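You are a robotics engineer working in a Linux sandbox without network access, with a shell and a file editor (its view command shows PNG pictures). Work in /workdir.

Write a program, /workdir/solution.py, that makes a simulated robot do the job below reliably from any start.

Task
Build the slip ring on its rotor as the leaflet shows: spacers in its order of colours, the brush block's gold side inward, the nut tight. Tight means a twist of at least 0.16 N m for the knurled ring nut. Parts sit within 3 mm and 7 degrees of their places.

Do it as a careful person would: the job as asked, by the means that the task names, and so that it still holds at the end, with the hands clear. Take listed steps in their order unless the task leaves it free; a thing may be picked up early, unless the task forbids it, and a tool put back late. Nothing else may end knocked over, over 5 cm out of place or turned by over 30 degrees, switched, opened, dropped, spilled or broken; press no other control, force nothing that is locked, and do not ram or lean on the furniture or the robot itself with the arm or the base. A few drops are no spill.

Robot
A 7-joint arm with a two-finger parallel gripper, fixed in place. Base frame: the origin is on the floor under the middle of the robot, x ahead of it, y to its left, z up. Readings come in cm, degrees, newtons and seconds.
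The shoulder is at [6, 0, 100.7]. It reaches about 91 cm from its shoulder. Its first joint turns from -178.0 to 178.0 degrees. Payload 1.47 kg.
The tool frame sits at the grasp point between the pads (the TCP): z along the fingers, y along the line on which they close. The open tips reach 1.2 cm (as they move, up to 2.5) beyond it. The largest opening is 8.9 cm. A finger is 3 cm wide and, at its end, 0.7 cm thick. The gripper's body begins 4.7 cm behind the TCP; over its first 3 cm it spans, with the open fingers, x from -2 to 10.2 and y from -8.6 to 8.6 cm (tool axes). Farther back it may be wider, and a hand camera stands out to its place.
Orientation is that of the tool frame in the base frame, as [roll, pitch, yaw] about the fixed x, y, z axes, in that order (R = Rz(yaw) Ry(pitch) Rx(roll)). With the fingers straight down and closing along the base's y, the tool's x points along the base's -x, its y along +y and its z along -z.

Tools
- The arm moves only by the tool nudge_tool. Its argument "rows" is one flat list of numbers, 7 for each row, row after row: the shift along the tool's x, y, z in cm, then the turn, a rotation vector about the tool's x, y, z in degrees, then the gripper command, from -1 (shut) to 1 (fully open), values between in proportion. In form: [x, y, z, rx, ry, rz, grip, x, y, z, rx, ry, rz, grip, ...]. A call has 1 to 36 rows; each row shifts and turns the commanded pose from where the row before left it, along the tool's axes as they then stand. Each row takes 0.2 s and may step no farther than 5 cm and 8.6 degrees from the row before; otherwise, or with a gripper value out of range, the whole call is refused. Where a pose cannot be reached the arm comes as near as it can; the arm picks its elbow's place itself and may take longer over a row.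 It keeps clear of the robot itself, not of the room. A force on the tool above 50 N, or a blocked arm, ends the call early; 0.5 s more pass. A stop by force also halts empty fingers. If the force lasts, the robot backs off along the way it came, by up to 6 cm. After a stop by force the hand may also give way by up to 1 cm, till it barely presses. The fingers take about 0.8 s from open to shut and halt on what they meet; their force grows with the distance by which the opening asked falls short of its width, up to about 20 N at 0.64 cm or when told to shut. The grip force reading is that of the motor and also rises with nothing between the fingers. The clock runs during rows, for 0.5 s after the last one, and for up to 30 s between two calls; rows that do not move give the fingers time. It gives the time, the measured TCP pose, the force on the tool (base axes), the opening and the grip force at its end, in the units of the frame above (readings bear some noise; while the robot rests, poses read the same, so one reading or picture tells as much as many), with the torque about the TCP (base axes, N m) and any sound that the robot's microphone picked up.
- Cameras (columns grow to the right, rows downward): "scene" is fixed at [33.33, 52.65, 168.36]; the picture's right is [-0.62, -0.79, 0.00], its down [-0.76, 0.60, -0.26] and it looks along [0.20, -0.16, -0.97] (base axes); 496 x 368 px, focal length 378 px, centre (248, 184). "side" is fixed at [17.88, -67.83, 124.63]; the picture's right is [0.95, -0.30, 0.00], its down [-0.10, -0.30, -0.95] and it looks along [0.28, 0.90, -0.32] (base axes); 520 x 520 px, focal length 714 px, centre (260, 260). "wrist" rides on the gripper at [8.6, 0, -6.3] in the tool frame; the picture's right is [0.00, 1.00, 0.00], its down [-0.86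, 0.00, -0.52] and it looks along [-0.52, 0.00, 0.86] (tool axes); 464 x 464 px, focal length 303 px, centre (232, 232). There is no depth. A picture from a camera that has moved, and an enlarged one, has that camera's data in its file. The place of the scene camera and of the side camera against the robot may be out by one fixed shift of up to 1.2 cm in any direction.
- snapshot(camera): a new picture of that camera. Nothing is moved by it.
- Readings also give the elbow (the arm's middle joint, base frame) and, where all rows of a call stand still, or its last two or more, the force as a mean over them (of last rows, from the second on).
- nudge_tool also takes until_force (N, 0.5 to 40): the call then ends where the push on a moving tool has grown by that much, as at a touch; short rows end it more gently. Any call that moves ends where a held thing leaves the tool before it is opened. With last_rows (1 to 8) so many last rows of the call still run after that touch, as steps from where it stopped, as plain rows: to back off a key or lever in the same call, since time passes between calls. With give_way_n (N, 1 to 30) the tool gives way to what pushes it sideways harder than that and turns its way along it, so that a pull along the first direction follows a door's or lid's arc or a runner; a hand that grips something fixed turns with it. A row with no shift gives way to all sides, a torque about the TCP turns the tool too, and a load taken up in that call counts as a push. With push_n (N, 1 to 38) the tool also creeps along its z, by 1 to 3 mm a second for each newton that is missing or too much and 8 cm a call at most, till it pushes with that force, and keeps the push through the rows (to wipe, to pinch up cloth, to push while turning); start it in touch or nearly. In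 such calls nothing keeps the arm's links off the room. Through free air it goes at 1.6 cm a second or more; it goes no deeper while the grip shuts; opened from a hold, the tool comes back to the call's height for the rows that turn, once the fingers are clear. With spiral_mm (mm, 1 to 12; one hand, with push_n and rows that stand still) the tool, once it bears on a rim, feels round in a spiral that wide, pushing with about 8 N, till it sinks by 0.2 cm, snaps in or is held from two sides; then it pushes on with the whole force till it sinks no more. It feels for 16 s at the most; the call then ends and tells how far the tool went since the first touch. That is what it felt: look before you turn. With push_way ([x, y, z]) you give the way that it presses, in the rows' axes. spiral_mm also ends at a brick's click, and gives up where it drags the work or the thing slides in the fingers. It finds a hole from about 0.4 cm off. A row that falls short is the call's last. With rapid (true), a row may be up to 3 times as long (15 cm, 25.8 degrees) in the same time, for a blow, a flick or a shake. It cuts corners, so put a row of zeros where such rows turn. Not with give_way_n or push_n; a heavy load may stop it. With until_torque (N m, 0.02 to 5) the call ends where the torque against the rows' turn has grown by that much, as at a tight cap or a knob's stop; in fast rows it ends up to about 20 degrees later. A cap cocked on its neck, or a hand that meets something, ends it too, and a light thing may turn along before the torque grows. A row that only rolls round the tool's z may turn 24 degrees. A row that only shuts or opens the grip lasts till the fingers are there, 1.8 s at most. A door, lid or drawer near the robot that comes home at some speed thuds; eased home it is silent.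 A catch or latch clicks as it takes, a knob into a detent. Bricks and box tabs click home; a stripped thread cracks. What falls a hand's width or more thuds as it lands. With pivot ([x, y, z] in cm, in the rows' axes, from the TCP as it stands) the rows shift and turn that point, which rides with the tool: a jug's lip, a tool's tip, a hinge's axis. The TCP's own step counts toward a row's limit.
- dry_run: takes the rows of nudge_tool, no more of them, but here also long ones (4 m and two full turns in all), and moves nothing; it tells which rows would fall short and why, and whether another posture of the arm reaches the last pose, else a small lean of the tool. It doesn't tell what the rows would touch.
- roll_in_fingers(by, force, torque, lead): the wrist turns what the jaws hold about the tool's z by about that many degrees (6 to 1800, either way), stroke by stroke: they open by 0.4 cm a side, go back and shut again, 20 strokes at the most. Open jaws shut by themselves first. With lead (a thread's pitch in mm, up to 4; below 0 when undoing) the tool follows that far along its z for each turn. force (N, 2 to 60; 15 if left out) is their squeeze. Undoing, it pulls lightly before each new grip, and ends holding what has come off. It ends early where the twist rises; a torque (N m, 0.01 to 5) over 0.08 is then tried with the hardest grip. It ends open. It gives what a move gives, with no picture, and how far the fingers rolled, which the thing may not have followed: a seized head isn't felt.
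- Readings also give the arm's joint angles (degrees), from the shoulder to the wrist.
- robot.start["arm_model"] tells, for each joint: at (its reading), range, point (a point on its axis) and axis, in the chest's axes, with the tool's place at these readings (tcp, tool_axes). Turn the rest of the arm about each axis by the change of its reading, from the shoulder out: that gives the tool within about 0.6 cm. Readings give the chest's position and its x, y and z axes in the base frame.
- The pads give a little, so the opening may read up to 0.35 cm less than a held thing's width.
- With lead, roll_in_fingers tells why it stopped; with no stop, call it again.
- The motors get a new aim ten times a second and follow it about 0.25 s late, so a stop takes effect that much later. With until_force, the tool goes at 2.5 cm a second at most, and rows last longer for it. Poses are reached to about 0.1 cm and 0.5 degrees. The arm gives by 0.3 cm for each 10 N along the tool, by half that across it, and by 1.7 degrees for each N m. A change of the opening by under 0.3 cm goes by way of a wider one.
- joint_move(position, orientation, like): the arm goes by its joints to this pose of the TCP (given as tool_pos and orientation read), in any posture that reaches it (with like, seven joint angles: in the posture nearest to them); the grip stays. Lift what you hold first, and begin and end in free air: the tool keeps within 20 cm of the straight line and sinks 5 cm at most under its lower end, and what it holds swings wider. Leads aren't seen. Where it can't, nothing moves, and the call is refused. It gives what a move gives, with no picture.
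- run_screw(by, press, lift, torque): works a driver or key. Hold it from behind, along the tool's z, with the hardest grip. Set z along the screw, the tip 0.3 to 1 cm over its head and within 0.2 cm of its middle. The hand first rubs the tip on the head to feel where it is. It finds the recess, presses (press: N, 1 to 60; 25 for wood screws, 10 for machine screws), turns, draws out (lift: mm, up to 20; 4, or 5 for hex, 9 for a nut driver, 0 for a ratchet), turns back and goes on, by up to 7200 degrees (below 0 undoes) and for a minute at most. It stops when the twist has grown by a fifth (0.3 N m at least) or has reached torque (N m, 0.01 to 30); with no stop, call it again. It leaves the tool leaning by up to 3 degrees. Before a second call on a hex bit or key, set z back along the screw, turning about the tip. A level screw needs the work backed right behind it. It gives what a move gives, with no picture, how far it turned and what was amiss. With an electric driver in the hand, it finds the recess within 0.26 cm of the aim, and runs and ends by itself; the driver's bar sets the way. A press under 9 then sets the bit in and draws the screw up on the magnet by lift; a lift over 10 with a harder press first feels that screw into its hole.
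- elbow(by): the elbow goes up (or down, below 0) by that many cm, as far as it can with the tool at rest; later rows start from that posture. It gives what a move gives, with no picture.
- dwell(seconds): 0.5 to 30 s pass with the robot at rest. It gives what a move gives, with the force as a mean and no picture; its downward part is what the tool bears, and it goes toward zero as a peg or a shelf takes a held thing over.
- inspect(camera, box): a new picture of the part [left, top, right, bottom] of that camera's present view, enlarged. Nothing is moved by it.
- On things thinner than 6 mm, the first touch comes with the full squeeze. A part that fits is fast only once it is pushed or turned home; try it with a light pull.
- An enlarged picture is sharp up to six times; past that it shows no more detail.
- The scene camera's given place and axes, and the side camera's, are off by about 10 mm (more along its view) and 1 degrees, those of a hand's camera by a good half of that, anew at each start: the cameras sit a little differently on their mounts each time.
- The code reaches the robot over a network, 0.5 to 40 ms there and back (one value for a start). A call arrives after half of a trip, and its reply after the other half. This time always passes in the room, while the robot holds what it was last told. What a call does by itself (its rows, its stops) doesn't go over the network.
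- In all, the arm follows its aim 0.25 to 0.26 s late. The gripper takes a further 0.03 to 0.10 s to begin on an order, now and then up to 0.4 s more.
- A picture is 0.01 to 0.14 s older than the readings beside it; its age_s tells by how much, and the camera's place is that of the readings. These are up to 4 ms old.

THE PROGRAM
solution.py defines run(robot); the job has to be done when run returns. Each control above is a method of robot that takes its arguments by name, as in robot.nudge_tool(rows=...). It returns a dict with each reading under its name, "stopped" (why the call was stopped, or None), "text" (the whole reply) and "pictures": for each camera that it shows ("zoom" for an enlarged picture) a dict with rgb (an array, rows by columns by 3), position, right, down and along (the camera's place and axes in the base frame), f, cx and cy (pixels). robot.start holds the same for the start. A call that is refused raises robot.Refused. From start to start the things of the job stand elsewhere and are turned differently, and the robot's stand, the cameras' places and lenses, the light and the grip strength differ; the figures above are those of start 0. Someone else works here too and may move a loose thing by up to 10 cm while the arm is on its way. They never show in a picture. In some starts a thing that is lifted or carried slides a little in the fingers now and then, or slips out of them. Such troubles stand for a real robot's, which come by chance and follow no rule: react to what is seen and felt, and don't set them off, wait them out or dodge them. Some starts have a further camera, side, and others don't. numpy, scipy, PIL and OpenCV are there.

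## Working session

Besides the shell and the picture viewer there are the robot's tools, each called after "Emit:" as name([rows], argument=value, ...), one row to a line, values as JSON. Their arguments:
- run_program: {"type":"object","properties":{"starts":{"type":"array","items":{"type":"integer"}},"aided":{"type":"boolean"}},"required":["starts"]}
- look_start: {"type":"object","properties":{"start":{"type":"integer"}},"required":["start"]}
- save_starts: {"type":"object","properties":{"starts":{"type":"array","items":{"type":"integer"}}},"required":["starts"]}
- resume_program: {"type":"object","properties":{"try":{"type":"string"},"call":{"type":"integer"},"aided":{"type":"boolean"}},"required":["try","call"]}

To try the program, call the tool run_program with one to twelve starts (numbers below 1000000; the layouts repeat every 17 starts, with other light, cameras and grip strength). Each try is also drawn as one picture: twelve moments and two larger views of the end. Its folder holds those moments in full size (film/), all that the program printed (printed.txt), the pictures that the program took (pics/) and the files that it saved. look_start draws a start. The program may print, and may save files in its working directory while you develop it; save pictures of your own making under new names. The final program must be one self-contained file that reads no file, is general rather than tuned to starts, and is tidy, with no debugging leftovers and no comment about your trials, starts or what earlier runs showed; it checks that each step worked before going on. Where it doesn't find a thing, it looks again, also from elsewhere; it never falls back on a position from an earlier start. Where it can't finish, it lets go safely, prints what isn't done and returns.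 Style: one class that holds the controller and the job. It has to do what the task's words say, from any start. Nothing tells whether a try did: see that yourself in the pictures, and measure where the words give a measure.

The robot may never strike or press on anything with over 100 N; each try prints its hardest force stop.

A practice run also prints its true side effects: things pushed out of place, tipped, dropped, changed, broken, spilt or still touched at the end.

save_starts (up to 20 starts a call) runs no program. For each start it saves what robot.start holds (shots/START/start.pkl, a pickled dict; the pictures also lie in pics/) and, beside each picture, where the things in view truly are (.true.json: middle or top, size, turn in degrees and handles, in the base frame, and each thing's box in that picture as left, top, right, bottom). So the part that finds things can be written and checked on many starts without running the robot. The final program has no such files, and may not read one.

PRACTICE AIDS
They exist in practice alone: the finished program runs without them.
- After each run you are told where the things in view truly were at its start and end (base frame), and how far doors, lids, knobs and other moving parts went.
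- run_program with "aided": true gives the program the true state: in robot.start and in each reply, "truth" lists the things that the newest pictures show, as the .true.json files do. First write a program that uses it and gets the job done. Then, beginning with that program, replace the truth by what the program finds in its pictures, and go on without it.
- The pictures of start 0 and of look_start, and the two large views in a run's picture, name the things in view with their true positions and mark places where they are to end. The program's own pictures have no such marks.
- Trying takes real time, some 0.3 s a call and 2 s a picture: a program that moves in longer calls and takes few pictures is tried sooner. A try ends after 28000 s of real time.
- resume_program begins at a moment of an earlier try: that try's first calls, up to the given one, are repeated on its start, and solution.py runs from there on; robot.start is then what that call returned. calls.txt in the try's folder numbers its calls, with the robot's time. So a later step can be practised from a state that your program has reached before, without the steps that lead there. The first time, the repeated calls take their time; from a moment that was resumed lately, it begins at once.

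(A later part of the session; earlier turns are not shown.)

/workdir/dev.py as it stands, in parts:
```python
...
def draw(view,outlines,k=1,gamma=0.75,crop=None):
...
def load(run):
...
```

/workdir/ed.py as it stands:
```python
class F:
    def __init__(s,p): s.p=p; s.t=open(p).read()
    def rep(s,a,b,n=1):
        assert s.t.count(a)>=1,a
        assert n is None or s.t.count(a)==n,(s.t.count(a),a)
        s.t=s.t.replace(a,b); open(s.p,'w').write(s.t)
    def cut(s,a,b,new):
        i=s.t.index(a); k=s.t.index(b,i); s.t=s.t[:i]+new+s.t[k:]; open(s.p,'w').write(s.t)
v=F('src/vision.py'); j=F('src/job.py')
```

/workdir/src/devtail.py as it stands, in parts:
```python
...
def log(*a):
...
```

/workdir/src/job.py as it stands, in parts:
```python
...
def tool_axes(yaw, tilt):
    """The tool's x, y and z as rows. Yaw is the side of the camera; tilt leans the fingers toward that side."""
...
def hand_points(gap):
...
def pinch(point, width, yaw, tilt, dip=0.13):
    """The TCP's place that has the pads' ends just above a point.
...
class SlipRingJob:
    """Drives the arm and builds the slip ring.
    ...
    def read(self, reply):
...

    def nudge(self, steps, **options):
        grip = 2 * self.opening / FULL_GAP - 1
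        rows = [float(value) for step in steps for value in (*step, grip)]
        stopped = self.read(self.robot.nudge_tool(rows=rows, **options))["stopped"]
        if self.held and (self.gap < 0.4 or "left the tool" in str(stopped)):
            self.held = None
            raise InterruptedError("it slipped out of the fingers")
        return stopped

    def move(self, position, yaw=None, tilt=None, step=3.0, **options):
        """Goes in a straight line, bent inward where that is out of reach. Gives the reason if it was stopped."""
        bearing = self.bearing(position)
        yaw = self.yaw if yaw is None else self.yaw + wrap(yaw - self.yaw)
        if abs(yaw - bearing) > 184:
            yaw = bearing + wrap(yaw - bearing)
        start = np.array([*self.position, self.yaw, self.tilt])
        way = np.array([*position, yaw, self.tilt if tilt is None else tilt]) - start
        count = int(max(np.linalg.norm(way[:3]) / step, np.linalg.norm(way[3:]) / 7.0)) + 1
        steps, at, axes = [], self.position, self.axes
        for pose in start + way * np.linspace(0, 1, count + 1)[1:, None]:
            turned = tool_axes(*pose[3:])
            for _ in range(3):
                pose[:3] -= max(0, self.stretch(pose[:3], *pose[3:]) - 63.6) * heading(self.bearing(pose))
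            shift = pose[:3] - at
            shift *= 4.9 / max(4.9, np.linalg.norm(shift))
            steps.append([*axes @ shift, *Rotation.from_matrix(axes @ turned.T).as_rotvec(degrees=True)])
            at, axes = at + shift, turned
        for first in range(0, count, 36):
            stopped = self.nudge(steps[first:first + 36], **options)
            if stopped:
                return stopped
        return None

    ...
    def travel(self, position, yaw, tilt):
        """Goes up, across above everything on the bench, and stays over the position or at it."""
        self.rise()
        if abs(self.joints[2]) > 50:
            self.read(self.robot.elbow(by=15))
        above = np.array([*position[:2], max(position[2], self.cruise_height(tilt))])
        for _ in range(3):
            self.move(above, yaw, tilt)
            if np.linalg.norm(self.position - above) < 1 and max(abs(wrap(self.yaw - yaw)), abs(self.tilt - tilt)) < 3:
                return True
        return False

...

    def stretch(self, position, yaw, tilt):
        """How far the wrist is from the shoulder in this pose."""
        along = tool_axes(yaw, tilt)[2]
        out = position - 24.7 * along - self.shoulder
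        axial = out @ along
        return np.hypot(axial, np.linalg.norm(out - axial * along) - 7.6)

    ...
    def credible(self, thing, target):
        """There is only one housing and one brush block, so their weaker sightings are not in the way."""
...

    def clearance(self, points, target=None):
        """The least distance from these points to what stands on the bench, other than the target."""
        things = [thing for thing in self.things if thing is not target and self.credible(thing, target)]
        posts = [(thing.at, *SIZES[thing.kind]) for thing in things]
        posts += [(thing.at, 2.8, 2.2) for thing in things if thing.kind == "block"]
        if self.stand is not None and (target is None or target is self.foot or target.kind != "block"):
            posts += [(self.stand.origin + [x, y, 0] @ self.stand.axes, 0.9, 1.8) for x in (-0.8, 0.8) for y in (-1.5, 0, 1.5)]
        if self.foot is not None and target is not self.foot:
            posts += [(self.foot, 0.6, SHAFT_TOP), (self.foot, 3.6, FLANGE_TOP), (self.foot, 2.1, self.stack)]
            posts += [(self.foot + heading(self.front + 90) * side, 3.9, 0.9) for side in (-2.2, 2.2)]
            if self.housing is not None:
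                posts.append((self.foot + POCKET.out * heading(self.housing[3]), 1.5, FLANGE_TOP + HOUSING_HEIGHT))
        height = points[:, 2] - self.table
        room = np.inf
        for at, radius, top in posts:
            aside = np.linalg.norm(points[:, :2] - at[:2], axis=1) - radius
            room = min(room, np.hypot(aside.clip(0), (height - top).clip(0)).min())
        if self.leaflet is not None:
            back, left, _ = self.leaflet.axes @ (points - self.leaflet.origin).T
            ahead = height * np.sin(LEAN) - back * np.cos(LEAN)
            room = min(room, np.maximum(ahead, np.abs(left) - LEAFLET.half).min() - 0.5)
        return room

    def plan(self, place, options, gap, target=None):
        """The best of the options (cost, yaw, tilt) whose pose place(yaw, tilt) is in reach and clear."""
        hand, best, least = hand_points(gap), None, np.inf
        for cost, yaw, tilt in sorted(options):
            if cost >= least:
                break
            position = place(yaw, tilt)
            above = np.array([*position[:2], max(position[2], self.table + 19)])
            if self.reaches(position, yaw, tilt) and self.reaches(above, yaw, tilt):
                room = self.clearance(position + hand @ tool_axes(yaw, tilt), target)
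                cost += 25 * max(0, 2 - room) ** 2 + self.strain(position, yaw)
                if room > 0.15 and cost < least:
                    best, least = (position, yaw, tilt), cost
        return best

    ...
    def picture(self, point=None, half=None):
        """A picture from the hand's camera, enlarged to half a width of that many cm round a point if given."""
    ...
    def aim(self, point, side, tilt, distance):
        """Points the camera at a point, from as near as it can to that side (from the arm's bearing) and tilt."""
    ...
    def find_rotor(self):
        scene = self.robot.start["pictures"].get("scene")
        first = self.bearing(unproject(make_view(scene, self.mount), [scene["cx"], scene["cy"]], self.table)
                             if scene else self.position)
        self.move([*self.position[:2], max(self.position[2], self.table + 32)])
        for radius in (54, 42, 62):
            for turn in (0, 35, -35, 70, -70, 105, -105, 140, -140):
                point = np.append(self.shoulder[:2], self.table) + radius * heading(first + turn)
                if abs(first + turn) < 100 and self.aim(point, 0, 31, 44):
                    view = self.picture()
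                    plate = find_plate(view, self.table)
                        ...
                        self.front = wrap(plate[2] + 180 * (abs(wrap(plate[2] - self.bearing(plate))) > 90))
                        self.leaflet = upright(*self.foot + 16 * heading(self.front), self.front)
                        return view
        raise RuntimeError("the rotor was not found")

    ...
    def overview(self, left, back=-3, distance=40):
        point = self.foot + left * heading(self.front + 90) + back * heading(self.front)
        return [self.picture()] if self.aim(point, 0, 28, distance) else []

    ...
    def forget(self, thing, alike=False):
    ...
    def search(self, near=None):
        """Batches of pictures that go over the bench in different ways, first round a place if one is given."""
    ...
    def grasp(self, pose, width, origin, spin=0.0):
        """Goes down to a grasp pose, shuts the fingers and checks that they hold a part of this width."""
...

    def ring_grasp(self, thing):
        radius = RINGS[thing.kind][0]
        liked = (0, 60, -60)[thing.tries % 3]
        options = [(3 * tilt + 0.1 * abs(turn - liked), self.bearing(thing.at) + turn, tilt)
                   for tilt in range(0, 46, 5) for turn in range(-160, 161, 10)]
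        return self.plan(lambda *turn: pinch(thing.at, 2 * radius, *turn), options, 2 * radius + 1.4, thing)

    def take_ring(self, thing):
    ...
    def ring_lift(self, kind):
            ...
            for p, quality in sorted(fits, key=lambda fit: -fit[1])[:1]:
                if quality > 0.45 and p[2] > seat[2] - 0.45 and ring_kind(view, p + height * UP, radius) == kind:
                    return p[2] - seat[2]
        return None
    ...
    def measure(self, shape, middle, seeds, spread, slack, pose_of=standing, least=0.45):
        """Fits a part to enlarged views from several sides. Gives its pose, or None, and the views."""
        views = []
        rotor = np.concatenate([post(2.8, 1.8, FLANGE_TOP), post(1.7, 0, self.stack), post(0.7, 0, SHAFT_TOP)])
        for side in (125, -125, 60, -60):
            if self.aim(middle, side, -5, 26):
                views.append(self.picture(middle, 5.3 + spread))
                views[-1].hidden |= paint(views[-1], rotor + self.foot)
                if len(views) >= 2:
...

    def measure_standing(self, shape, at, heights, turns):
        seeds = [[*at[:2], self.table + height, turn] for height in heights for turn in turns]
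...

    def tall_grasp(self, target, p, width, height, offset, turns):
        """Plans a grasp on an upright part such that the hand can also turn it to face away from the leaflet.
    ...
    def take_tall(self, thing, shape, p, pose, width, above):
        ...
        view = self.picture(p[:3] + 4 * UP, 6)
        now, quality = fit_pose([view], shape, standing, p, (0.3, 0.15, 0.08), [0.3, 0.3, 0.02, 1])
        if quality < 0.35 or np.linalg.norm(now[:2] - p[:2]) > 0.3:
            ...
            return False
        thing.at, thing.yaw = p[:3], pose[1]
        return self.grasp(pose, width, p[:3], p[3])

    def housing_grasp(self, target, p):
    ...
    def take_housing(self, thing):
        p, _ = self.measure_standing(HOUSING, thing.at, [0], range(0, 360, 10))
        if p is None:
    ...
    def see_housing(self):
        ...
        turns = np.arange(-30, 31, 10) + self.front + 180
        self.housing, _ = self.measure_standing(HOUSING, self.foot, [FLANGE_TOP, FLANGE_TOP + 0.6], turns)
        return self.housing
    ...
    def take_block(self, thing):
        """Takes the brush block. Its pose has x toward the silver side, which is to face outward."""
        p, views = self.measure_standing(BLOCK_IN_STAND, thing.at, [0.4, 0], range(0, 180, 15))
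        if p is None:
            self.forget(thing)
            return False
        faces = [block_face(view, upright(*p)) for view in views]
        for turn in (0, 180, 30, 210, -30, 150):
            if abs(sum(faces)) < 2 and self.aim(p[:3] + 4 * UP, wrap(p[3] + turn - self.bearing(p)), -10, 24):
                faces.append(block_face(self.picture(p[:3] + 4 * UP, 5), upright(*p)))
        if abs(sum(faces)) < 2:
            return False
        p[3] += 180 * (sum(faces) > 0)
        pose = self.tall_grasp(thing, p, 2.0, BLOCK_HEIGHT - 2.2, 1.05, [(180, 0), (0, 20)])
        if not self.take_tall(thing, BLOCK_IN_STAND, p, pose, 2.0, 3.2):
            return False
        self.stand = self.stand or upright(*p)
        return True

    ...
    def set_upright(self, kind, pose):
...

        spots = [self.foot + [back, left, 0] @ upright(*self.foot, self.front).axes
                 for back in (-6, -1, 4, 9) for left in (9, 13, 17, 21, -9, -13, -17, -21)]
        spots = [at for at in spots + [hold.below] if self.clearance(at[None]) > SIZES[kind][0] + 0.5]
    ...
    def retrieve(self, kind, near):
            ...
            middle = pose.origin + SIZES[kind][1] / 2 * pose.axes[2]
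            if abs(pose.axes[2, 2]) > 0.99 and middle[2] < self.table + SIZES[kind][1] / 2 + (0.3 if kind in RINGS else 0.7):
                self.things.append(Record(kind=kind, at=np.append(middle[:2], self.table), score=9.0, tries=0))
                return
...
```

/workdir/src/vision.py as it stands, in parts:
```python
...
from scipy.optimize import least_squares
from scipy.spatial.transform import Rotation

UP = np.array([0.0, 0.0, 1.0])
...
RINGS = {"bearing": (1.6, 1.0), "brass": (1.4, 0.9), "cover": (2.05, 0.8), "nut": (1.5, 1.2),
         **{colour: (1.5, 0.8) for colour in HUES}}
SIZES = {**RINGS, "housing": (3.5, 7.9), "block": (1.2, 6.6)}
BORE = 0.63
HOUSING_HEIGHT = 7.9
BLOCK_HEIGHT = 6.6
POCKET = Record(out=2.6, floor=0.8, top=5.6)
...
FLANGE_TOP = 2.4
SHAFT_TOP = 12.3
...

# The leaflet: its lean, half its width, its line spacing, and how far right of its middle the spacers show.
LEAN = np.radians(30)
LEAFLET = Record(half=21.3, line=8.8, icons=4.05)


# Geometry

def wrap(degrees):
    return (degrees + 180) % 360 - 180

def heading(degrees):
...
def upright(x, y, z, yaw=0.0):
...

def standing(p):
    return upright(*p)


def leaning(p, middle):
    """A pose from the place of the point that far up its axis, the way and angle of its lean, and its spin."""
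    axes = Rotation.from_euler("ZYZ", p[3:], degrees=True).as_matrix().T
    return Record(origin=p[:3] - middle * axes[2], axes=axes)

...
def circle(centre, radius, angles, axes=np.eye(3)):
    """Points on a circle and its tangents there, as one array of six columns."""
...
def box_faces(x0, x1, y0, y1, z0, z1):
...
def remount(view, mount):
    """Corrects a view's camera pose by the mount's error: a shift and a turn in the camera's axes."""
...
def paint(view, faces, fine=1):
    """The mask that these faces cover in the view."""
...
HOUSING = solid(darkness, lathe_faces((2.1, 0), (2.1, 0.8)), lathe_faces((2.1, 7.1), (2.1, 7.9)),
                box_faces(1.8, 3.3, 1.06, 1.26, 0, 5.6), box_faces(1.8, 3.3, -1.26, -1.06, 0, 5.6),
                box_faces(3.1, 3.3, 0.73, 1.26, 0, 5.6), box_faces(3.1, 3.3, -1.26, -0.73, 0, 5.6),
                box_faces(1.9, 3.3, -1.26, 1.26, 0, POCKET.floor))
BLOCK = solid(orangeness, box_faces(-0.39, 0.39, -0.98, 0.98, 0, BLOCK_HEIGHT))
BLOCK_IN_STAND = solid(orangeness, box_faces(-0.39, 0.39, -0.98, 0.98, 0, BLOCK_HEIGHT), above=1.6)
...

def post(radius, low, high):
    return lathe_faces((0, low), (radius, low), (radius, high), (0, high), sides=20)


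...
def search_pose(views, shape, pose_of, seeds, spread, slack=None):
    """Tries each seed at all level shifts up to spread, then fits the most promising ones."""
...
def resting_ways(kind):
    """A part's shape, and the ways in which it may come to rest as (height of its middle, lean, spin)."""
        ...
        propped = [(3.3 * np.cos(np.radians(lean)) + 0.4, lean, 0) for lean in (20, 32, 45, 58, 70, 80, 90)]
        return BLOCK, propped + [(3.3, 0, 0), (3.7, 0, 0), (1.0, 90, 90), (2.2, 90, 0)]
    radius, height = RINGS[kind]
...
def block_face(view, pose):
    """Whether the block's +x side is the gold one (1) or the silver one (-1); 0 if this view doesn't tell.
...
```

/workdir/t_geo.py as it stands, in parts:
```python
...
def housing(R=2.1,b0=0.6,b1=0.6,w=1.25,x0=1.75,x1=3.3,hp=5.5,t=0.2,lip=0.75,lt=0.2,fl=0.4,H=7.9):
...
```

View /workdir/v/a.png

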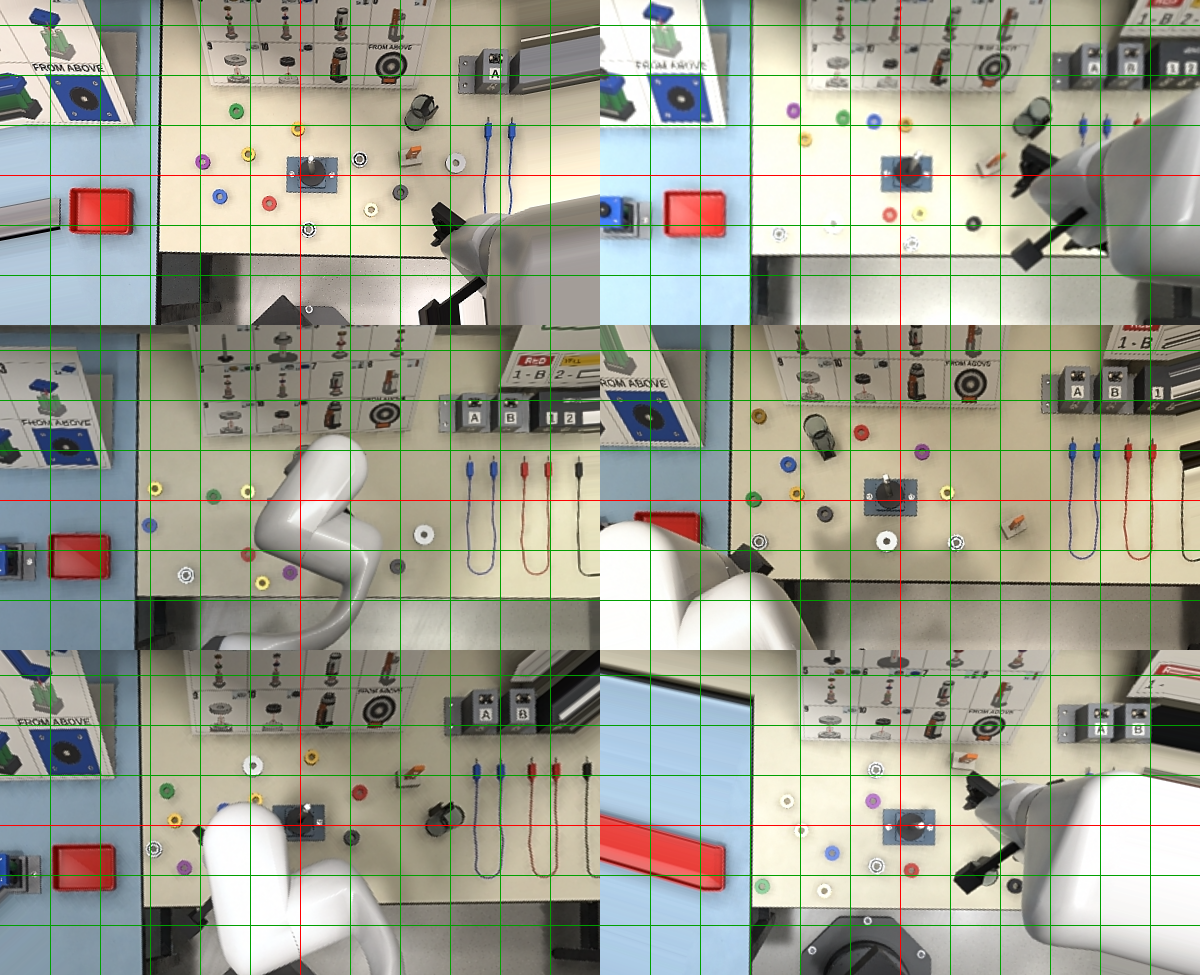

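```bash
cd /workdir && cp -r src src_old3 && python3 - <<'E'
from ed import *
v.rep('''

# Geometry
''','''
# The neighbouring jobs: a leaning sheet to either side as (back, left, half its width) from the rotor, and a tray.
NEIGHBOURS = Record(sheets=((8, 65, 30), (13, -58, 30)), tray=(-8, 42.5))


# Geometry
''')
v.rep('''def standing(p):
    return upright(*p)
''','''def standing(p):
    """A pose from x, y, z and yaw; two more angles tip it about its x and y, at the height where tall parts are held."""
    pose = upright(*p[:4])
    if len(p) > 4:
        pose.axes = Rotation.from_rotvec(p[4:] @ pose.axes[:2], degrees=True).apply(pose.axes)
        pose.origin += 5.5 * (UP - pose.axes[2])
    return pose
''')
v.rep('''        return BLOCK, propped + [(3.3, 0, 0), (3.7, 0, 0), (1.0, 90, 90), (2.2, 90, 0)]''',
      '''        return BLOCK, propped + [(3.3, 0, 0), (3.7, 0, 0), (4.2, 10, 0), (4.2, 14, 90), (1.0, 90, 90), (2.2, 90, 0)]''')
j.rep('''            posts += [(self.foot + heading(self.front + 90) * side, 3.9, 0.9) for side in (-2.2, 2.2)]
''','''            posts += [(self.spot(0, left), 3.9, 0.9) for left in (-2.2, 2.2)] + [(self.spot(*NEIGHBOURS.tray), 7.5, 3)]
''')
j.rep('''        if self.leaflet is not None:
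            back, left, _ = self.leaflet.axes @ (points - self.leaflet.origin).T
            ahead = height * np.sin(LEAN) - back * np.cos(LEAN)
            room = min(room, np.maximum(ahead, np.abs(left) - LEAFLET.half).min() - 0.5)
        return room
''','''        if self.leaflet is not None:
            sheets = [(upright(*self.spot(back, left), self.front), half) for back, left, half in NEIGHBOURS.sheets]
            for sheet, half in sheets + [(self.leaflet, LEAFLET.half + 0.5)]:
                back, left, _ = sheet.axes @ (points - sheet.origin).T
                ahead = height * np.sin(LEAN) - back * np.cos(LEAN)
                room = min(room, np.maximum.reduce([ahead, np.abs(left) - half, height - LEAFLET.top]).min())
        return room
''')
v.rep('''# The leaflet: its lean, half its width, its line spacing,''','''# The leaflet: its lean, half its width, its height, its line spacing,''')
v.rep('''LEAFLET = Record(half=21.3, line''','''LEAFLET = Record(half=21.3, top=28, line''')
j.rep('''    def stretch(self, position, yaw, tilt):''','''    def spot(self, back, left):
        """The place on the bench that far behind the rotor and to its left."""
        return self.foot + back * heading(self.front) + left * heading(self.front + 90)

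    def stretch(self, position, yaw, tilt):''')
j.rep('''                        self.leaflet = upright(*self.foot + 16 * heading(self.front), self.front)
                        return view''','''                        self.leaflet = upright(*self.spot(16, 0), self.front)
                        return view''')
j.rep('''self.leaflet = upright(*self.foot + 16 * heading(self.front), self.front)''','''self.leaflet = upright(*self.spot(16, 0), self.front)''')
j.rep('''        point = self.foot + left * heading(self.front + 90) + back * heading(self.front)
        return [self.picture()] if self.aim(point, 0, 28, distance) else []''','''        return [self.picture()] if self.aim(self.spot(back, left), 0, 28, distance) else []''')
j.rep('''        spots = [self.foot + [back, left, 0] @ upright(*self.foot, self.front).axes
                 for back in (-6, -1, 4, 9) for left in (9, 13, 17, 21, -9, -13, -17, -21)]''','''        spots = [self.spot(back, left) for back in (-6, -1, 4, 9) for left in (9, 13, 17, 21, -9, -13, -17, -21)]''')
j.rep('''        bearing = self.bearing(position)
        yaw = self.yaw if yaw is None else self.yaw + wrap(yaw - self.yaw)
        if abs(yaw - bearing) > 184:
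            yaw = bearing + wrap(yaw - bearing)
        start''','''        yaw = self.unwound(position, self.yaw if yaw is None else yaw)
        start''')
j.rep('''    def nudge(self, steps, **options):''','''    def unwound(self, position, yaw):
        """This yaw as the wrist gets there: by the shorter turn, unless that leads beyond its range."""
        bearing, near = self.bearing(position), self.yaw + wrap(yaw - self.yaw)
        return near if abs(near - bearing) < 184 else bearing + wrap(yaw - bearing)

    def nudge(self, steps, **options):''')
j.rep('''        for _ in range(3):
            self.move(above, yaw, tilt)
''','''        hand = hand_points(self.opening)
        for inward in (0, 5, 10, 15):
            first, last = (point - inward * heading(self.bearing(point)) for point in (self.position, above))
            sweep = np.linspace([*first, self.yaw, self.tilt], [*last, self.unwound(last, yaw), tilt], 16)
            if all(self.clearance(pose[:3] + hand @ tool_axes(*pose[3:])) > 0.7 for pose in sweep[1:-1]):
                break
        if inward:
            self.move(first)
            self.move(last, yaw, tilt)
        for _ in range(3):
            self.move(above, yaw, tilt)
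''')
j.rep('''        """Goes up, across above everything on the bench, and stays over the position or at it."""''',
      '''        """Goes up and across above the parts, drawn in where it would sweep a leaflet, to stay over the position or at it."""''')
j.rep('''for tilt in range(0, 46, 5) for turn in range(-160, 161, 10)]''','''for tilt in range(0, 46, 5) for turn in range(-180, 180, 10)]''')
j.rep('''if quality > 0.45 and p[2] > seat[2] - 0.45''','''if quality > 0.65 and p[2] > seat[2] - 0.45''')
E
cat t_mock.py
```

```text
import sys,pickle,json,glob,collections
import numpy as np
exec(open('src/vision.py').read()); exec(open('src/job.py').read())
np.set_printoptions(precision=1,suppress=True)
class Fake:
    Refused=ValueError
    def __init__(s,start): s.start=start; s.p=np.array([30,30,100.]); s.a=tool_axes(45,0); s.gap=8.9; s.width=None
    def rep(s):
        yaw=np.degrees(np.arctan2(s.a[1,0],-s.a[1,1])); b=np.degrees(np.arctan2(s.p[1],s.p[0]-6))
        return {'tool_pos':s.p.copy(),'orientation':Rotation.from_matrix(s.a.T).as_euler('xyz',degrees=True),'finger_gap':s.gap,'joint angles':[0]*6+[wrap(b-yaw)],'stopped':None}
    def nudge_tool(s,rows,**k):
        for r in np.reshape(rows,(-1,7)):
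            assert np.linalg.norm(r[:3])<=5 and np.linalg.norm(r[3:6])<=8.6 and abs(r[6])<=1
            s.p=s.p+r[:3]@s.a; s.a=(s.a.T@Rotation.from_rotvec(r[3:6],degrees=True).as_matrix()).T; s.gap=max((r[6]+1)*4.45,s.width)
        return s.rep()
rng=np.random.default_rng(0); C=collections.Counter()
names={'ball bearing':'bearing','brass contact ring':'brass','clear housing':'housing','orange brush block':'block','end cover':'cover','knurled ring nut':'nut'}
for S in range(17):
    T={}
    for f in sorted(glob.glob(f'shots/{S}/pics/*.true.json')):
        for t in json.load(open(f))['things']: T[(t['name'],tuple(t['centre']))]=t
    T=list(T.values()); start=pickle.load(open(f'shots/{S}/start.pkl','rb'))
    ro=[t for t in T if 'rotor' in t['name']]
    if not ro: continue
    for kind in sys.argv[1:]:
      for n in range(6):
        r=Fake(start); j=SlipRingJob(r); j.read(r.rep()); j.foot=np.array([*ro[0]['centre'][:2],74.]); j.front=ro[0]['yaw']+90; j.leaflet=upright(*j.foot+17*heading(j.front),j.front)
        later={'housing':['block','cover','nut'],'block':['cover','nut']}.get(kind,['housing','block','cover','nut','bearing','brass','green','blue'])
        kn=lambda t:names.get(t['name'],t['name'].split()[0])
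        j.things=[Record(kind=kn(t),at=np.array([*t['centre'][:2],74.]),score=3,tries=0) for t in T if kn(t) in later]
        src=[t for t in T if kn(t)==kind]
        if not src: continue
        src=src[0]; j.stack=10.2 if kind in('housing','block') else 5
        if kind=='block': j.stand=upright(*src['centre'][:2],74,src['yaw']+90); j.housing=np.array([*j.foot,j.front+180])
        while True:
            at=np.array(src['centre'][:2])+rng.normal(0,3.5,2); way=rng.uniform(0,360)
            z,lean,spin={'housing':[(2.1,90,75),(3.3,90,0)],'block':[(.45,90,0)]*2}.get(kind,[(1.5,90,0)]*2)[n%2]
            pose=leaning(np.array([*at,74+z,way,lean,spin]),SIZES[kind][1]/2)
            pts=np.linspace(pose.origin,pose.origin+SIZES[kind][1]*pose.axes[2],6)*[1,1,0]+74*UP
            if j.clearance(pts)>SIZES[kind][0]*.7: break
        r.width={'housing':4.2,'block':2.0}.get(kind,3.0); res=[]
        tf=j.take_fallen; sd=j.set_down
        def take(*a):
            h=tf(*a); res.append('none' if h is None else 'tip' if h.tipping else 'relay'); res.append(h); return h
        def down(at,yaw): res.append('ok' if abs(at[2]-74)<.01 else 'stuck'); return sd(at,yaw)
        j.take_fallen=take; j.set_down=down; g=j.grasp
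        def grasp(p,w,*a): r.width=w; return g(p,w,*a)
        j.grasp=grasp
        j.set_upright(kind,pose); k=(kind,res[0],res[-1] if len(res)>2 else ''); C[k]+=1
        if k[2]!='ok': print(k,S,'dist',round(np.hypot(at[0]-6,at[1])),'way-bearing',round(wrap(way-j.bearing(at))),'from rotor',round(np.hypot(*(at-j.foot[:2]))),'from src',round(np.hypot(*(at-src['centre'][:2])),1))
print(C)
```

```bash
cd /workdir && cat > t_tip.py <<'E'
from dev import *
import re,os,glob
np.set_printoptions(precision=2)
TIPS=[(0,0)]+[t for a in (7,-7,15,-15) for t in ((a,0),(0,a))]
for run in sorted(glob.glob('runs/019*')+glob.glob('runs/020*')):
    if not os.path.exists(run+'/views.pkl'): continue
    V=load(run[5:]); view=0; lines=open(run+'/log.txt').read().split('\n'); n=0; cases=[]
    for i,l in enumerate(lines):
        m=re.search(r'view(\d+)$',l); view=int(m[1]) if m else view
        m=re.match(r'measure\(<>, \[([^\]]*)\]\) -> \((None|\[[^\]]*\]), \((.*)\)\)',l)
        if m and (lines[i+1].startswith('block_face') or lines[i+1].startswith('take_block') and m[3].count('<>')==4):
            k=m[3].count('<>'); cases.append((view-k+1,np.array(m[1].split(),float),m[2]))
    if '106' in run: cases+=[(128,np.array([53.2,35.1,78.2]),'x'),(189,np.array([53.4,35.8,78.2]),'x'),(215,np.array([53.6,37.8,78.2]),'x')]
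    for first,at,old in cases[:2]+cases[2:][-3:]:
        t=time.time(); views=V[first:first+2]
        seeds=[[*at[:2],at[2]-4.2+h,turn,*tip] for h in (0.2,1.1) for turn in range(0,180,15) for tip in TIPS]
        p,q=search_pose(views,BLOCK_IN_STAND,standing,seeds,1.6,[1,1,0.3,20,5,5])
        print(run[5:],first,old,p,round(q,2),[block_face(v,standing(p)) for v in views],round(time.time()-t,1))
    del V
E
python3 t_tip.py
```

```text
019_start102 66 [ 57.07  19.86  74.22 148.47] [ 57.07  19.86  74.22 148.46  -0.01  -0.02] 0.98 [np.float64(-1.0), 0] 3.0
019_start104 95 [53.18 24.86 74.4  44.34] [53.18 24.85 74.4  44.23 -0.01 -0.06] 0.78 [0, np.float64(1.0)] 2.9
019_start105 58 [55.79 25.51 74.33  5.7 ] [55.79 25.51 74.33  5.76 -0.04 -0.08] 0.76 [np.float64(1.0), 0] 3.0
019_start111 74 [49.18 27.05 74.28 51.63] [49.16 27.06 74.26 51.77  1.53  0.53] 0.73 [0, np.float64(1.0)] 2.3
019_start112 58 [ 17.73 -50.62  74.26  94.74] [ 17.74 -50.62  74.24  94.63   0.81  -0.3 ] 0.78 [np.float64(-1.0), np.float64(-1.0)] 2.8
019_start113 58 [60.49 23.96 74.26 13.61] [60.49 23.96 74.29 13.62  0.13 -0.07] 0.73 [np.float64(1.0), np.float64(1.0)] 2.4
020_start106 120 [54.1  34.94 74.3  70.48] [54.11 34.92 74.33 69.5  -0.01 -0.09] 0.96 [0, np.float64(1.0)] 2.2
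020_start106 222 [54.28 37.76 74.27 80.57] [54.28 37.76 74.28 80.75 -0.07 -0.17] 0.94 [0, np.float64(1.0)] 2.2
020_start106 128 x [ 52.65  35.18  74.28  68.68 -18.09  -3.44] 0.83 [0, np.float64(1.0)] 2.2
020_start106 189 x [ 52.53  35.15  74.97  67.38 -18.34  -3.57] 0.88 [0, np.float64(1.0)] 2.8
020_start106 215 x [ 53.14  37.22  74.98  74.91 -13.18  -0.94] 0.74 [0, np.float64(1.0)] 2.2
020_start108 114 [58.13 30.75 74.33 81.52] [58.13 30.75 74.33 81.53  0.04 -0.08] 0.97 [0, np.float64(1.0)] 2.3
020_start108 129 [27.81 50.45 73.97 66.12] [27.82 50.45 73.98 66.29 -0.17 -0.45] 0.84 [np.float64(-1.0), np.float64(-1.0)] 2.1
020_start114 151 None [53.92 22.68 74.24 57.87 -0.12 -7.7 ] 0.97 [0, np.float64(1.0)] 2.3
020_start114 164 None [53.93 22.68 74.23 58.17 -0.21 -7.66] 0.95 [0, np.float64(1.0)] 2.9
020_start114 327 None [53.89 22.69 74.22 58.33  0.23 -7.64] 0.97 [0, np.float64(1.0)] 2.9
020_start114 335 [53.95 22.56 74.24 57.8 ] [53.93 22.72 74.27 58.1   0.31 -7.77] 0.96 [0, np.float64(1.0)] 3.0
020_start114 352 [25.82 52.57 73.83 67.66] [25.82 52.57 73.83 67.35 -0.75  0.08] 0.78 [np.float64(-1.0), np.float64(-1.0)] 3.1
```

```bash
cd /workdir && python3 - <<'E'
from ed import *
v.rep('''

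def post(radius, low, high):''','''STAND = box_faces(-1.8, 1.8, -2.4, 2.4, -0.4, 1.6)


def post(radius, low, high):''')
j.rep('''        rotor = np.concatenate([post(2.8, 1.8, FLANGE_TOP), post(1.7, 0, self.stack), post(0.7, 0, SHAFT_TOP)])
''','''        covering = np.concatenate([post(2.8, 1.8, FLANGE_TOP), post(1.7, 0, self.stack), post(0.7, 0, SHAFT_TOP)]) + self.foot
        if self.stand is not None:
            covering = np.concatenate([covering, STAND @ self.stand.axes + self.stand.origin])
''')
j.rep('''paint(views[-1], rotor + self.foot)''','''paint(views[-1], covering)''')
j.cut('''    def measure_standing(self''','''    def tall_grasp(''','''    def measure_housing(self, at, heights, turns):
        seeds = [[*at[:2], self.table + height, turn] for height in heights for turn in turns]
        return self.measure(HOUSING, np.array(seeds[0][:3]) + 3.8 * UP, seeds, 1.2, [1, 1, 0.1, 20])[0]

''')
j.rep('''        p, _ = self.measure_standing(HOUSING, thing.at, [0], range(0, 360, 10))''','''        p = self.measure_housing(thing.at, [0], range(0, 360, 10))''')
j.rep('''        self.housing, _ = self.measure_standing(HOUSING, self.foot, [FLANGE_TOP, FLANGE_TOP + 0.6], turns)''','''        self.housing = self.measure_housing(self.foot, [FLANGE_TOP, FLANGE_TOP + 0.6], turns)''')
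j.rep('''        p, views = self.measure_standing(BLOCK_IN_STAND, thing.at, [0.4, 0], range(0, 180, 15))
''','''        tips = [(0, 0)] + [tip for angle in (7, -7, 15, -15) for tip in ((angle, 0), (0, angle))]
        seeds = [[*thing.at[:2], self.table + height, turn, *tip]
                 for height in (0.2, 1.1) for turn in range(0, 180, 15) for tip in tips]
        p, views = self.measure(BLOCK_IN_STAND, np.append(thing.at[:2], self.table + 4.2), seeds, 1.6,
                                [1, 1, 0.3, 20, 5, 5], least=0.55)
''')
j.rep('''block_face(view, upright(*p))''','''block_face(view, standing(p))''')
j.rep('''5), upright(*p)))''','''5), standing(p)))''')
j.rep('''        p[3] += 180 * (sum(faces) > 0)
''','''        if sum(faces) > 0:
            p[3:] = p[3] + 180, -p[4], -p[5]
''')
j.rep('''        self.stand = self.stand or upright(*p)
''','''        self.stand = self.stand or upright(*standing(p).origin, p[3])
''')
j.rep('''(0.3, 0.15, 0.08), [0.3, 0.3, 0.02, 1])''','''(0.3, 0.15, 0.08), [0.3, 0.3, 0.02, 1, 0.1, 0.1][:len(p)])''')
j.rep('''        thing.at, thing.yaw = p[:3], pose[1]
        return self.grasp(pose, width, p[:3], p[3])''','''        thing.at, thing.yaw = standing(p).origin, pose[1]
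        return self.grasp(pose, width, thing.at, p[3])''')
j.rep('''            if abs(pose.axes[2, 2]) > 0.99 and middle[2] < self.table + SIZES[kind][1] / 2 + (0.3 if kind in RINGS else 0.7):
''','''            lean, lift = (21, 1.3) if kind == "block" else (7, 0.3)
            if abs(pose.axes[2, 2]) > np.cos(np.radians(lean)) and middle[2] < self.table + SIZES[kind][1] / 2 + lift:
''')
E
cat > t_fal.py <<'E'
from dev import *
V=load('020_start106'); st=upright(54.1,34.94,74.3,70.48)
shape,rests=resting_ways('block')
for first,at in ((128,(53,35.1)),(160,(53.5,35)),(189,(53.4,35.8)),(194,(53.4,36)),(215,(53.6,37))):
    views=V[first:first+2]
    for v in views: v.hidden|=paint(v,STAND@st.axes+st.origin)
    seeds=[[*at,74+h,way,lean,spin] for h,lean,spin in rests for way in range(0,360,15)]
    t=time.time(); print(search_pose(views,shape,lambda p:leaning(p,3.3),seeds,4.6,[1,1,0.3,10,5,10]),time.time()-t)
E
python3 t_fal.py
```

```text
(array([ 53.093,  35.282,  78.218, 178.591,  17.111,  69.961]), 0.909034423828125) 8.631160020828247
(array([ 53.118,  35.152,  78.347, 174.616,  16.601,  75.976]), 0.8345788319905599) 9.76235842704773
(array([ 53.18 ,  35.077,  78.356, 170.839,  17.351,  79.826]), 0.8202223344282671) 9.044110298156738
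(array([ 53.334,  35.663,  78.391, 158.313,  17.691, 102.067]), 0.8099830178653493) 11.495050430297852
(array([ 53.619,  37.16 ,  78.318, 167.242,  12.701,  91.217]), 0.6521547040866531) 11.939586877822876
```

```bash
cd /workdir && cat > t_any.py <<'E'
import sys,pickle,json,glob,collections
import numpy as np
exec(open('src/vision.py').read()); exec(open('src/job.py').read())
np.set_printoptions(precision=1,suppress=True)
rng=np.random.default_rng(0); C=collections.Counter()
names={'ball bearing':'bearing','brass contact ring':'brass','clear housing':'housing','orange brush block':'block','end cover':'cover','knurled ring nut':'nut'}
kn=lambda t:names.get(t['name'],t['name'].split()[0])
FOOT={0:(56.5,33,0),3:(44.9,35,45),5:(44.9,42,45),6:(41.4,45.6,45),15:(52,35,45)}
for S in range(17):
    T={}
    for f in sorted(glob.glob(f'shots/{S}/pics/*.true.json')):
        for t in json.load(open(f))['things']: T[(t['name'],tuple(t['centre']))]=t
    T=list(T.values()); start=pickle.load(open(f'shots/{S}/start.pkl','rb'))
    ro=[t for t in T if 'rotor' in t['name']]
    x,y,fr=FOOT[S] if S in FOOT else (*ro[0]['centre'][:2],ro[0]['yaw']+90)
    class R: pass
    R.start=start; j=SlipRingJob(R); j.foot=np.array([x,y,74.]); j.front=fr; j.leaflet=upright(*j.spot(17,0),j.front)
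    j.things=[Record(kind=kn(t),at=np.array([*t['centre'][:2],74.]),score=3,tries=0,yaw=t['yaw']+270) for t in T if kn(t) in SIZES]
    out=[]
    for t in j.things:
        p=np.array([*t.at,t.yaw])
        pose=j.ring_grasp(t) if t.kind in RINGS else j.housing_grasp(t,p) if t.kind=='housing' else j.tall_grasp(t,p+[0,0,.4,0],2.0,4.4,1.05,[(180,0),(0,20)])
        if pose is None: out.append(f'NONE {t.kind} {t.at[:2]}')
        else:
            room=j.clearance(pose[0]+hand_points(5 if t.kind!='block' else 3.4)@tool_axes(*pose[1:]),t); rel=wrap(pose[1]-j.bearing(pose[0]))
            if room<1 or abs(rel)>160 or abs(pose[2])>20: out.append(f'{t.kind} room {room:.1f} rel {rel:.0f} tilt {pose[2]}')
    base=j.things; bad=[]
    for n in range(40):
        while True:
            back,left=(rng.uniform(-13,15.5) if n%4 else 15.5),rng.uniform(-30,31); at=j.spot(back,left)
            if np.hypot(back,left*.75)>5.2 and all(np.linalg.norm(at-t.at)>SIZES[t.kind][0]+1.5 for t in base): break
        t=Record(kind='red',at=at,score=3,tries=0); j.things=base+[t]; ok=j.ring_grasp(t) is not None; C[(n%4==0,ok)]+=1
        if not ok: bad.append((round(back),round(left),round(np.hypot(at[0]-6,at[1]))))
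    print(S,out,'bad',bad)
print(C)
E
time python3 t_any.py; time python3 t_mock.py housing block red | tail -12
```

```text
0 ['brass room 1.7 rel 0 tilt 40', 'bearing room 5.0 rel 0 tilt 35', 'block room 0.6 rel -56 tilt 0'] bad [(16, 23, 86), (16, -7, 71), (15, 30, 91), (14, -8, 69), (16, 21, 85), (16, -3, 73), (16, 27, 90), (5, 27, 81), (13, 29, 89), (15, 28, 90)]
1 [] bad [(16, -25, 67)]
2 [] bad [(16, -10, 68)]
3 [] bad [(16, -12, 69), (16, -3, 68), (8, -13, 62), (3, -16, 58), (16, -6, 68), (-2, -16, 54)]
4 ['brass room 0.9 rel -30 tilt 0'] bad [(10, -19, 69)]
5 ['brass room 0.6 rel -30 tilt 40', 'green room 1.0 rel -60 tilt 10'] bad [(5, 6, 63), (16, -29, 77)]
6 [] bad [(14, -28, 74), (16, -29, 76), (16, -28, 76), (-11, 15, 52)]
7 [] bad [(15, -4, 62), (15, -5, 62), (16, -13, 64)]
8 [] bad [(16, -29, 82)]
9 ['brass room 0.9 rel 100 tilt 0', 'purple room 0.9 rel -10 tilt 0'] bad [(16, -24, 60), (16, -27, 61)]
10 [] bad [(16, -25, 75), (16, 1, 65), (16, -29, 77), (16, -2, 65)]
11 ['bearing room 0.3 rel 160 tilt 0'] bad [(1, -8, 61)]
('housing', 'none', '') 4 dist 67 way-bearing 140 from rotor 20 from src 6.7
('red', 'none', '') 8 dist 48 way-bearing 148 from rotor 10 from src 5.2
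('block', 'none', '') 11 dist 59 way-bearing -24 from rotor 9 from src 4.7
('block', 'none', '') 12 dist 50 way-bearing -120 from rotor 18 from src 3.8
Counter({('red', 'tip', 'ok'): 57, ('housing', 'tip', 'ok'): 41, ('block', 'relay', 'ok'): 39, ('block', 'tip', 'ok'): 31, ('housing', 'relay', 'ok'): 30, ('red', 'relay', 'ok'): 14, ('block', 'none', ''): 2, ('housing', 'none', ''): 1, ('red', 'none', ''): 1})Traceback (most recent call last):
  File "/workdir/t_any.py", line 18, in <module>
    j.things=[Record(kind=kn(t),at=np.array([*t['centre'][:2],74.]),score=3,tries=0,yaw=t['yaw']+270) for t in T if kn(t) in SIZES]
                                                                                        ~^^^^^^^
KeyError: 'yaw'

real	4m37.205s
user	4m22.084s
sys	0m0.401s

real	3m6.652s
user	2m56.934s
sys	0m0.289s
```

```bash
cd /workdir && python3 - <<'E'
from ed import *
v.rep('''from scipy.spatial.transform import Rotation
''','''from scipy.spatial.distance import cdist
from scipy.spatial.transform import Rotation
''')
j.cut('''    def clearance(self''','''    def plan(self''','''    def obstacles(self, target):
        """What stands on the bench other than the target, as round posts: x, y, radius and height."""
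        posts = [(self.spot(*NEIGHBOURS.tray), 7.5, 3)]
        for thing in self.things:
            if thing is not target and self.credible(thing, target):
                posts += [(thing.at, *size) for size in OUTLINES.get(thing.kind, [SIZES[thing.kind]])]
        if self.stand is not None and (target is None or target is self.foot or target.kind != "block"):
            posts += [(self.stand.origin + [x, y, 0] @ self.stand.axes, 0.9, 1.8) for x in (-0.8, 0.8) for y in (-1.5, 0, 1.5)]
        if target is not self.foot:
            posts += [(self.foot, 0.6, SHAFT_TOP), (self.foot, 3.6, FLANGE_TOP), (self.foot, 2.1, self.stack)]
            posts += [(self.spot(0, left), 3.9, 0.9) for left in (-2.2, 2.2)]
            if self.housing is not None:
                posts.append((self.foot + POCKET.out * heading(self.housing[3]), 1.5, FLANGE_TOP + HOUSING_HEIGHT))
        return np.array([[*at[:2], radius, top] for at, radius, top in posts])

    def clearance(self, points, target=None):
        """The least distance from these points to the leaflets and to what stands on the bench, other than the target."""
        if self.foot is None:
            return np.inf
        posts, height = self.obstacles(target), points[:, 2] - self.table
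        aside, above = cdist(points[:, :2], posts[:, :2]) - posts[:, 2], height[:, None] - posts[:, 3]
        room = np.sqrt((aside.clip(0) ** 2 + above.clip(0) ** 2).min())
        sheets = [(upright(*self.spot(back, left), self.front), half) for back, left, half in NEIGHBOURS.sheets]
        for sheet, half in sheets + [(self.leaflet, LEAFLET.half + 0.5)]:
            back, left, _ = sheet.axes @ (points - sheet.origin).T
            ahead = height * np.sin(LEAN) - back * np.cos(LEAN)
            room = min(room, np.maximum.reduce([ahead, np.abs(left) - half, height - LEAFLET.top]).min())
        return room

''')
v.rep('''BORE = 0.63
''','''OUTLINES = {"housing": [(2.5, 7.9), (3.6, 5.7)], "block": [(1.3, 7.1), (2.8, 1.9)]}    # with pocket or stand
BORE = 0.63
''')
j.rep('''        return self.plan(lambda *turn: pinch(thing.at, 2 * radius, *turn), options, 2 * radius + 1.4, thing)
''','''        for aside, most in ((0, 45), (0.9, 5), (-0.9, 10)):
            pose = self.plan(lambda yaw, tilt: pinch(thing.at + aside * heading(yaw), 2 * radius, yaw, tilt),
                             [option for option in options if option[2] <= most], 2 * radius + 1.4, thing)
            if pose is not None:
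                break
        return pose
''')
j.rep('''    def ring_grasp(self, thing):
''','''    def ring_grasp(self, thing):
        """Plans a grasp on a ring; in a tight place, with the ring nearer to one edge of the pads."""
''')
E
cat > t_any.py <<'E'
import sys,pickle,json,glob,collections,time
import numpy as np
exec(open('src/vision.py').read()); exec(open('src/job.py').read())
np.set_printoptions(precision=1,suppress=True)
rng=np.random.default_rng(0); C=collections.Counter()
names={'ball bearing':'bearing','brass contact ring':'brass','clear housing':'housing','orange brush block':'block','end cover':'cover','knurled ring nut':'nut'}
kn=lambda t:names.get(t['name'],t['name'].split()[0])
FOOT={0:(56.5,33,0),3:(44.9,35,45),5:(44.9,42,45),6:(41.4,45.6,45),15:(52,35,45)}
D=collections.defaultdict(list); J=[]; POS=collections.defaultdict(list)
for S in range(17):
    T={}
    for f in sorted(glob.glob(f'shots/{S}/pics/*.true.json')):
        for t in json.load(open(f))['things']: T[(t['name'],tuple(t['centre']))]=t
    T=list(T.values()); start=pickle.load(open(f'shots/{S}/start.pkl','rb'))
    ro=[t for t in T if 'rotor' in t['name']]
    x,y,fr=FOOT[S] if S in FOOT else (*ro[0]['centre'][:2],ro[0]['yaw']+90)
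    class R: pass
    R.start=start; j=SlipRingJob(R); j.foot=np.array([x,y,74.]); j.front=fr; j.leaflet=upright(*j.spot(17,0),j.front)
    j.things=[Record(kind=kn(t),at=np.array([*t['centre'][:2],74.]),score=3,tries=0,yaw=t['yaw']+270) for t in T if kn(t) in SIZES and 'yaw' in t and 'lead' not in t['name']]
    g=lambda t:t.kind if t.kind in('housing','block') else 'ring'
    for a in j.things:
        o=a.at-j.foot; POS[g(a)].append((o@heading(fr),o@heading(fr+90),np.hypot(a.at[0]-6,a.at[1])))
        D[g(a),'rotor'].append(np.linalg.norm(o))
        for b in j.things:
            if a is not b: D[tuple(sorted((g(a),g(b))))].append(np.linalg.norm(a.at-b.at))
    J.append(j)
for k in D: print(k,np.unique(np.round(D[k],1))[:4])
for k in POS: print(k,np.min(POS[k],0),np.max(POS[k],0))
def plan(j,t):
    p=np.array([*t.at,t.yaw])
    return j.ring_grasp(t) if t.kind in RINGS else j.housing_grasp(t,p) if t.kind=='housing' else j.tall_grasp(t,p+[0,0,.4,0],2.0,4.4,1.05,[(180,0),(0,20)])
order=['bearing','red','brass','purple','brass','green','brass','blue','bearing','housing','block','cover','nut']
gap={'rr':5.3,'hr':7,'br':6.5,'bh':6.5}; t0=time.time()
for n in range(int(sys.argv[1])):
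    j=J[n%17]; j.things=[]; j.stack=2.4; j.stand=None; j.housing=None; c=lambda k:k[0] if k in('housing','block') else 'r'
    for k in order[::-1]:
        while True:
            at=j.spot(rng.uniform(-13.5,14 if c(k)=='r' else 13),rng.uniform(-30,31) if k!='block' else rng.uniform(-26,-10))
            if np.linalg.norm(at-j.foot)>(7 if c(k)=='r' else 10) and np.hypot(at[0]-6,at[1])<(79 if c(k)=='r' else 74) and all(np.linalg.norm(at-t.at)>gap[''.join(sorted(c(k)+c(t.kind)))] for t in j.things): break
        j.things.append(Record(kind=k,at=at,score=3,tries=0,yaw=rng.uniform(0,360) if k!='block' else j.front+180+rng.uniform(-45,45)))
    ok=True
    for k in order:
        L=[t for t in j.things if t.kind==k]; t=next((t for t in L if plan(j,t) is not None),None)
        if t is None:
            t=L[0]; o=t.at-j.foot; ok=False
            print(n%17,k,'back,left,r',round(o@heading(j.front)),round(o@heading(j.front+90)),round(np.hypot(t.at[0]-6,t.at[1])),'rel',round(wrap(t.yaw-j.bearing(t.at))),[(u.kind,round(np.linalg.norm(u.at-t.at))) for u in j.things if u is not t and np.linalg.norm(u.at-t.at)<9])
        j.forget(t); j.stack+=RINGS[k][1] if k in RINGS else 0
        if k=='housing': j.housing=np.array([*j.foot,j.front+180])
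        if k=='block': j.stand=upright(*t.at,t.yaw)
    C[ok]+=1
print(C,time.time()-t0)
E
python3 t_any.py 170
```

```text
('ring', 'rotor') [6.6 8.  8.1 8.4]
('ring', 'ring') [5.3 5.6 5.7 5.8]
('housing', 'ring') [6.5 6.6 7.3 7.5]
('block', 'ring') [7.1 7.3 7.4 7.7]
('housing', 'rotor') [ 9.9 10.5 11.1 12.4]
('block', 'housing') [ 7.   7.9  8.3 10.4]
('block', 'rotor') [11.7 13.1 14.  14.5]
ring [-14.2 -30.5  29.8] [19.8 57.5 83.2]
housing [-10.3 -27.5  39. ] [12. 13. 71.]
block [ -8.2 -24.   50.9] [ 13.2 -10.5  73.6]
0 bearing back,left,r -3 28 78 rel 141 []
12 purple back,left,r 14 -29 66 rel 122 []
16 nut back,left,r 14 -29 71 rel -17 []
2 brass back,left,r 13 -29 71 rel 69 []
Counter({True: 166, False: 4}) 104.6013023853302
```

```bash
cd /workdir && python3 - <<'E'
from ed import *
v.rep('''# The neighbouring jobs: a leaning sheet to either side as (back, left, half its width) from the rotor, and a tray.
NEIGHBOURS = Record(sheets=((8, 65, 30), (13, -58, 30)), tray=(-8, 42.5))''','''# The things of the neighbouring jobs, placed (back, left) from the rotor: leaflets with half their width, and
# a tray and socket boxes with their radius and height.
NEIGHBOURS = Record(sheets=((8, 65, 30), (22, -65, 30)), posts=((-8, 42.5, 7.5, 3), (20, -34, 5.5, 7), (20, -42, 5.5, 7)))''')
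j.rep('''        posts = [(self.spot(*NEIGHBOURS.tray), 7.5, 3)]''','''        posts = [(self.spot(back, left), radius, top) for back, left, radius, top in NEIGHBOURS.posts]''')
from dev import *
V=load('020_start108'); L=[]
for v in [v for v in V[:16] if v.f>600][:4]:
    foot=V[-1].state['foot']; remount(v,np.zeros(6)) if 0 else 0
    a=np.arange(0,360,5.)
    L.append(cv2.resize(draw(v,[circle(foot+z*UP,r,a) for r,z in ((2.7,2.4),(2.7,0.6),(3.5,0.6))],k=2),(400,400),interpolation=cv2.INTER_AREA))
sheet('a',L,4)
E
```

```text
(no output)
```

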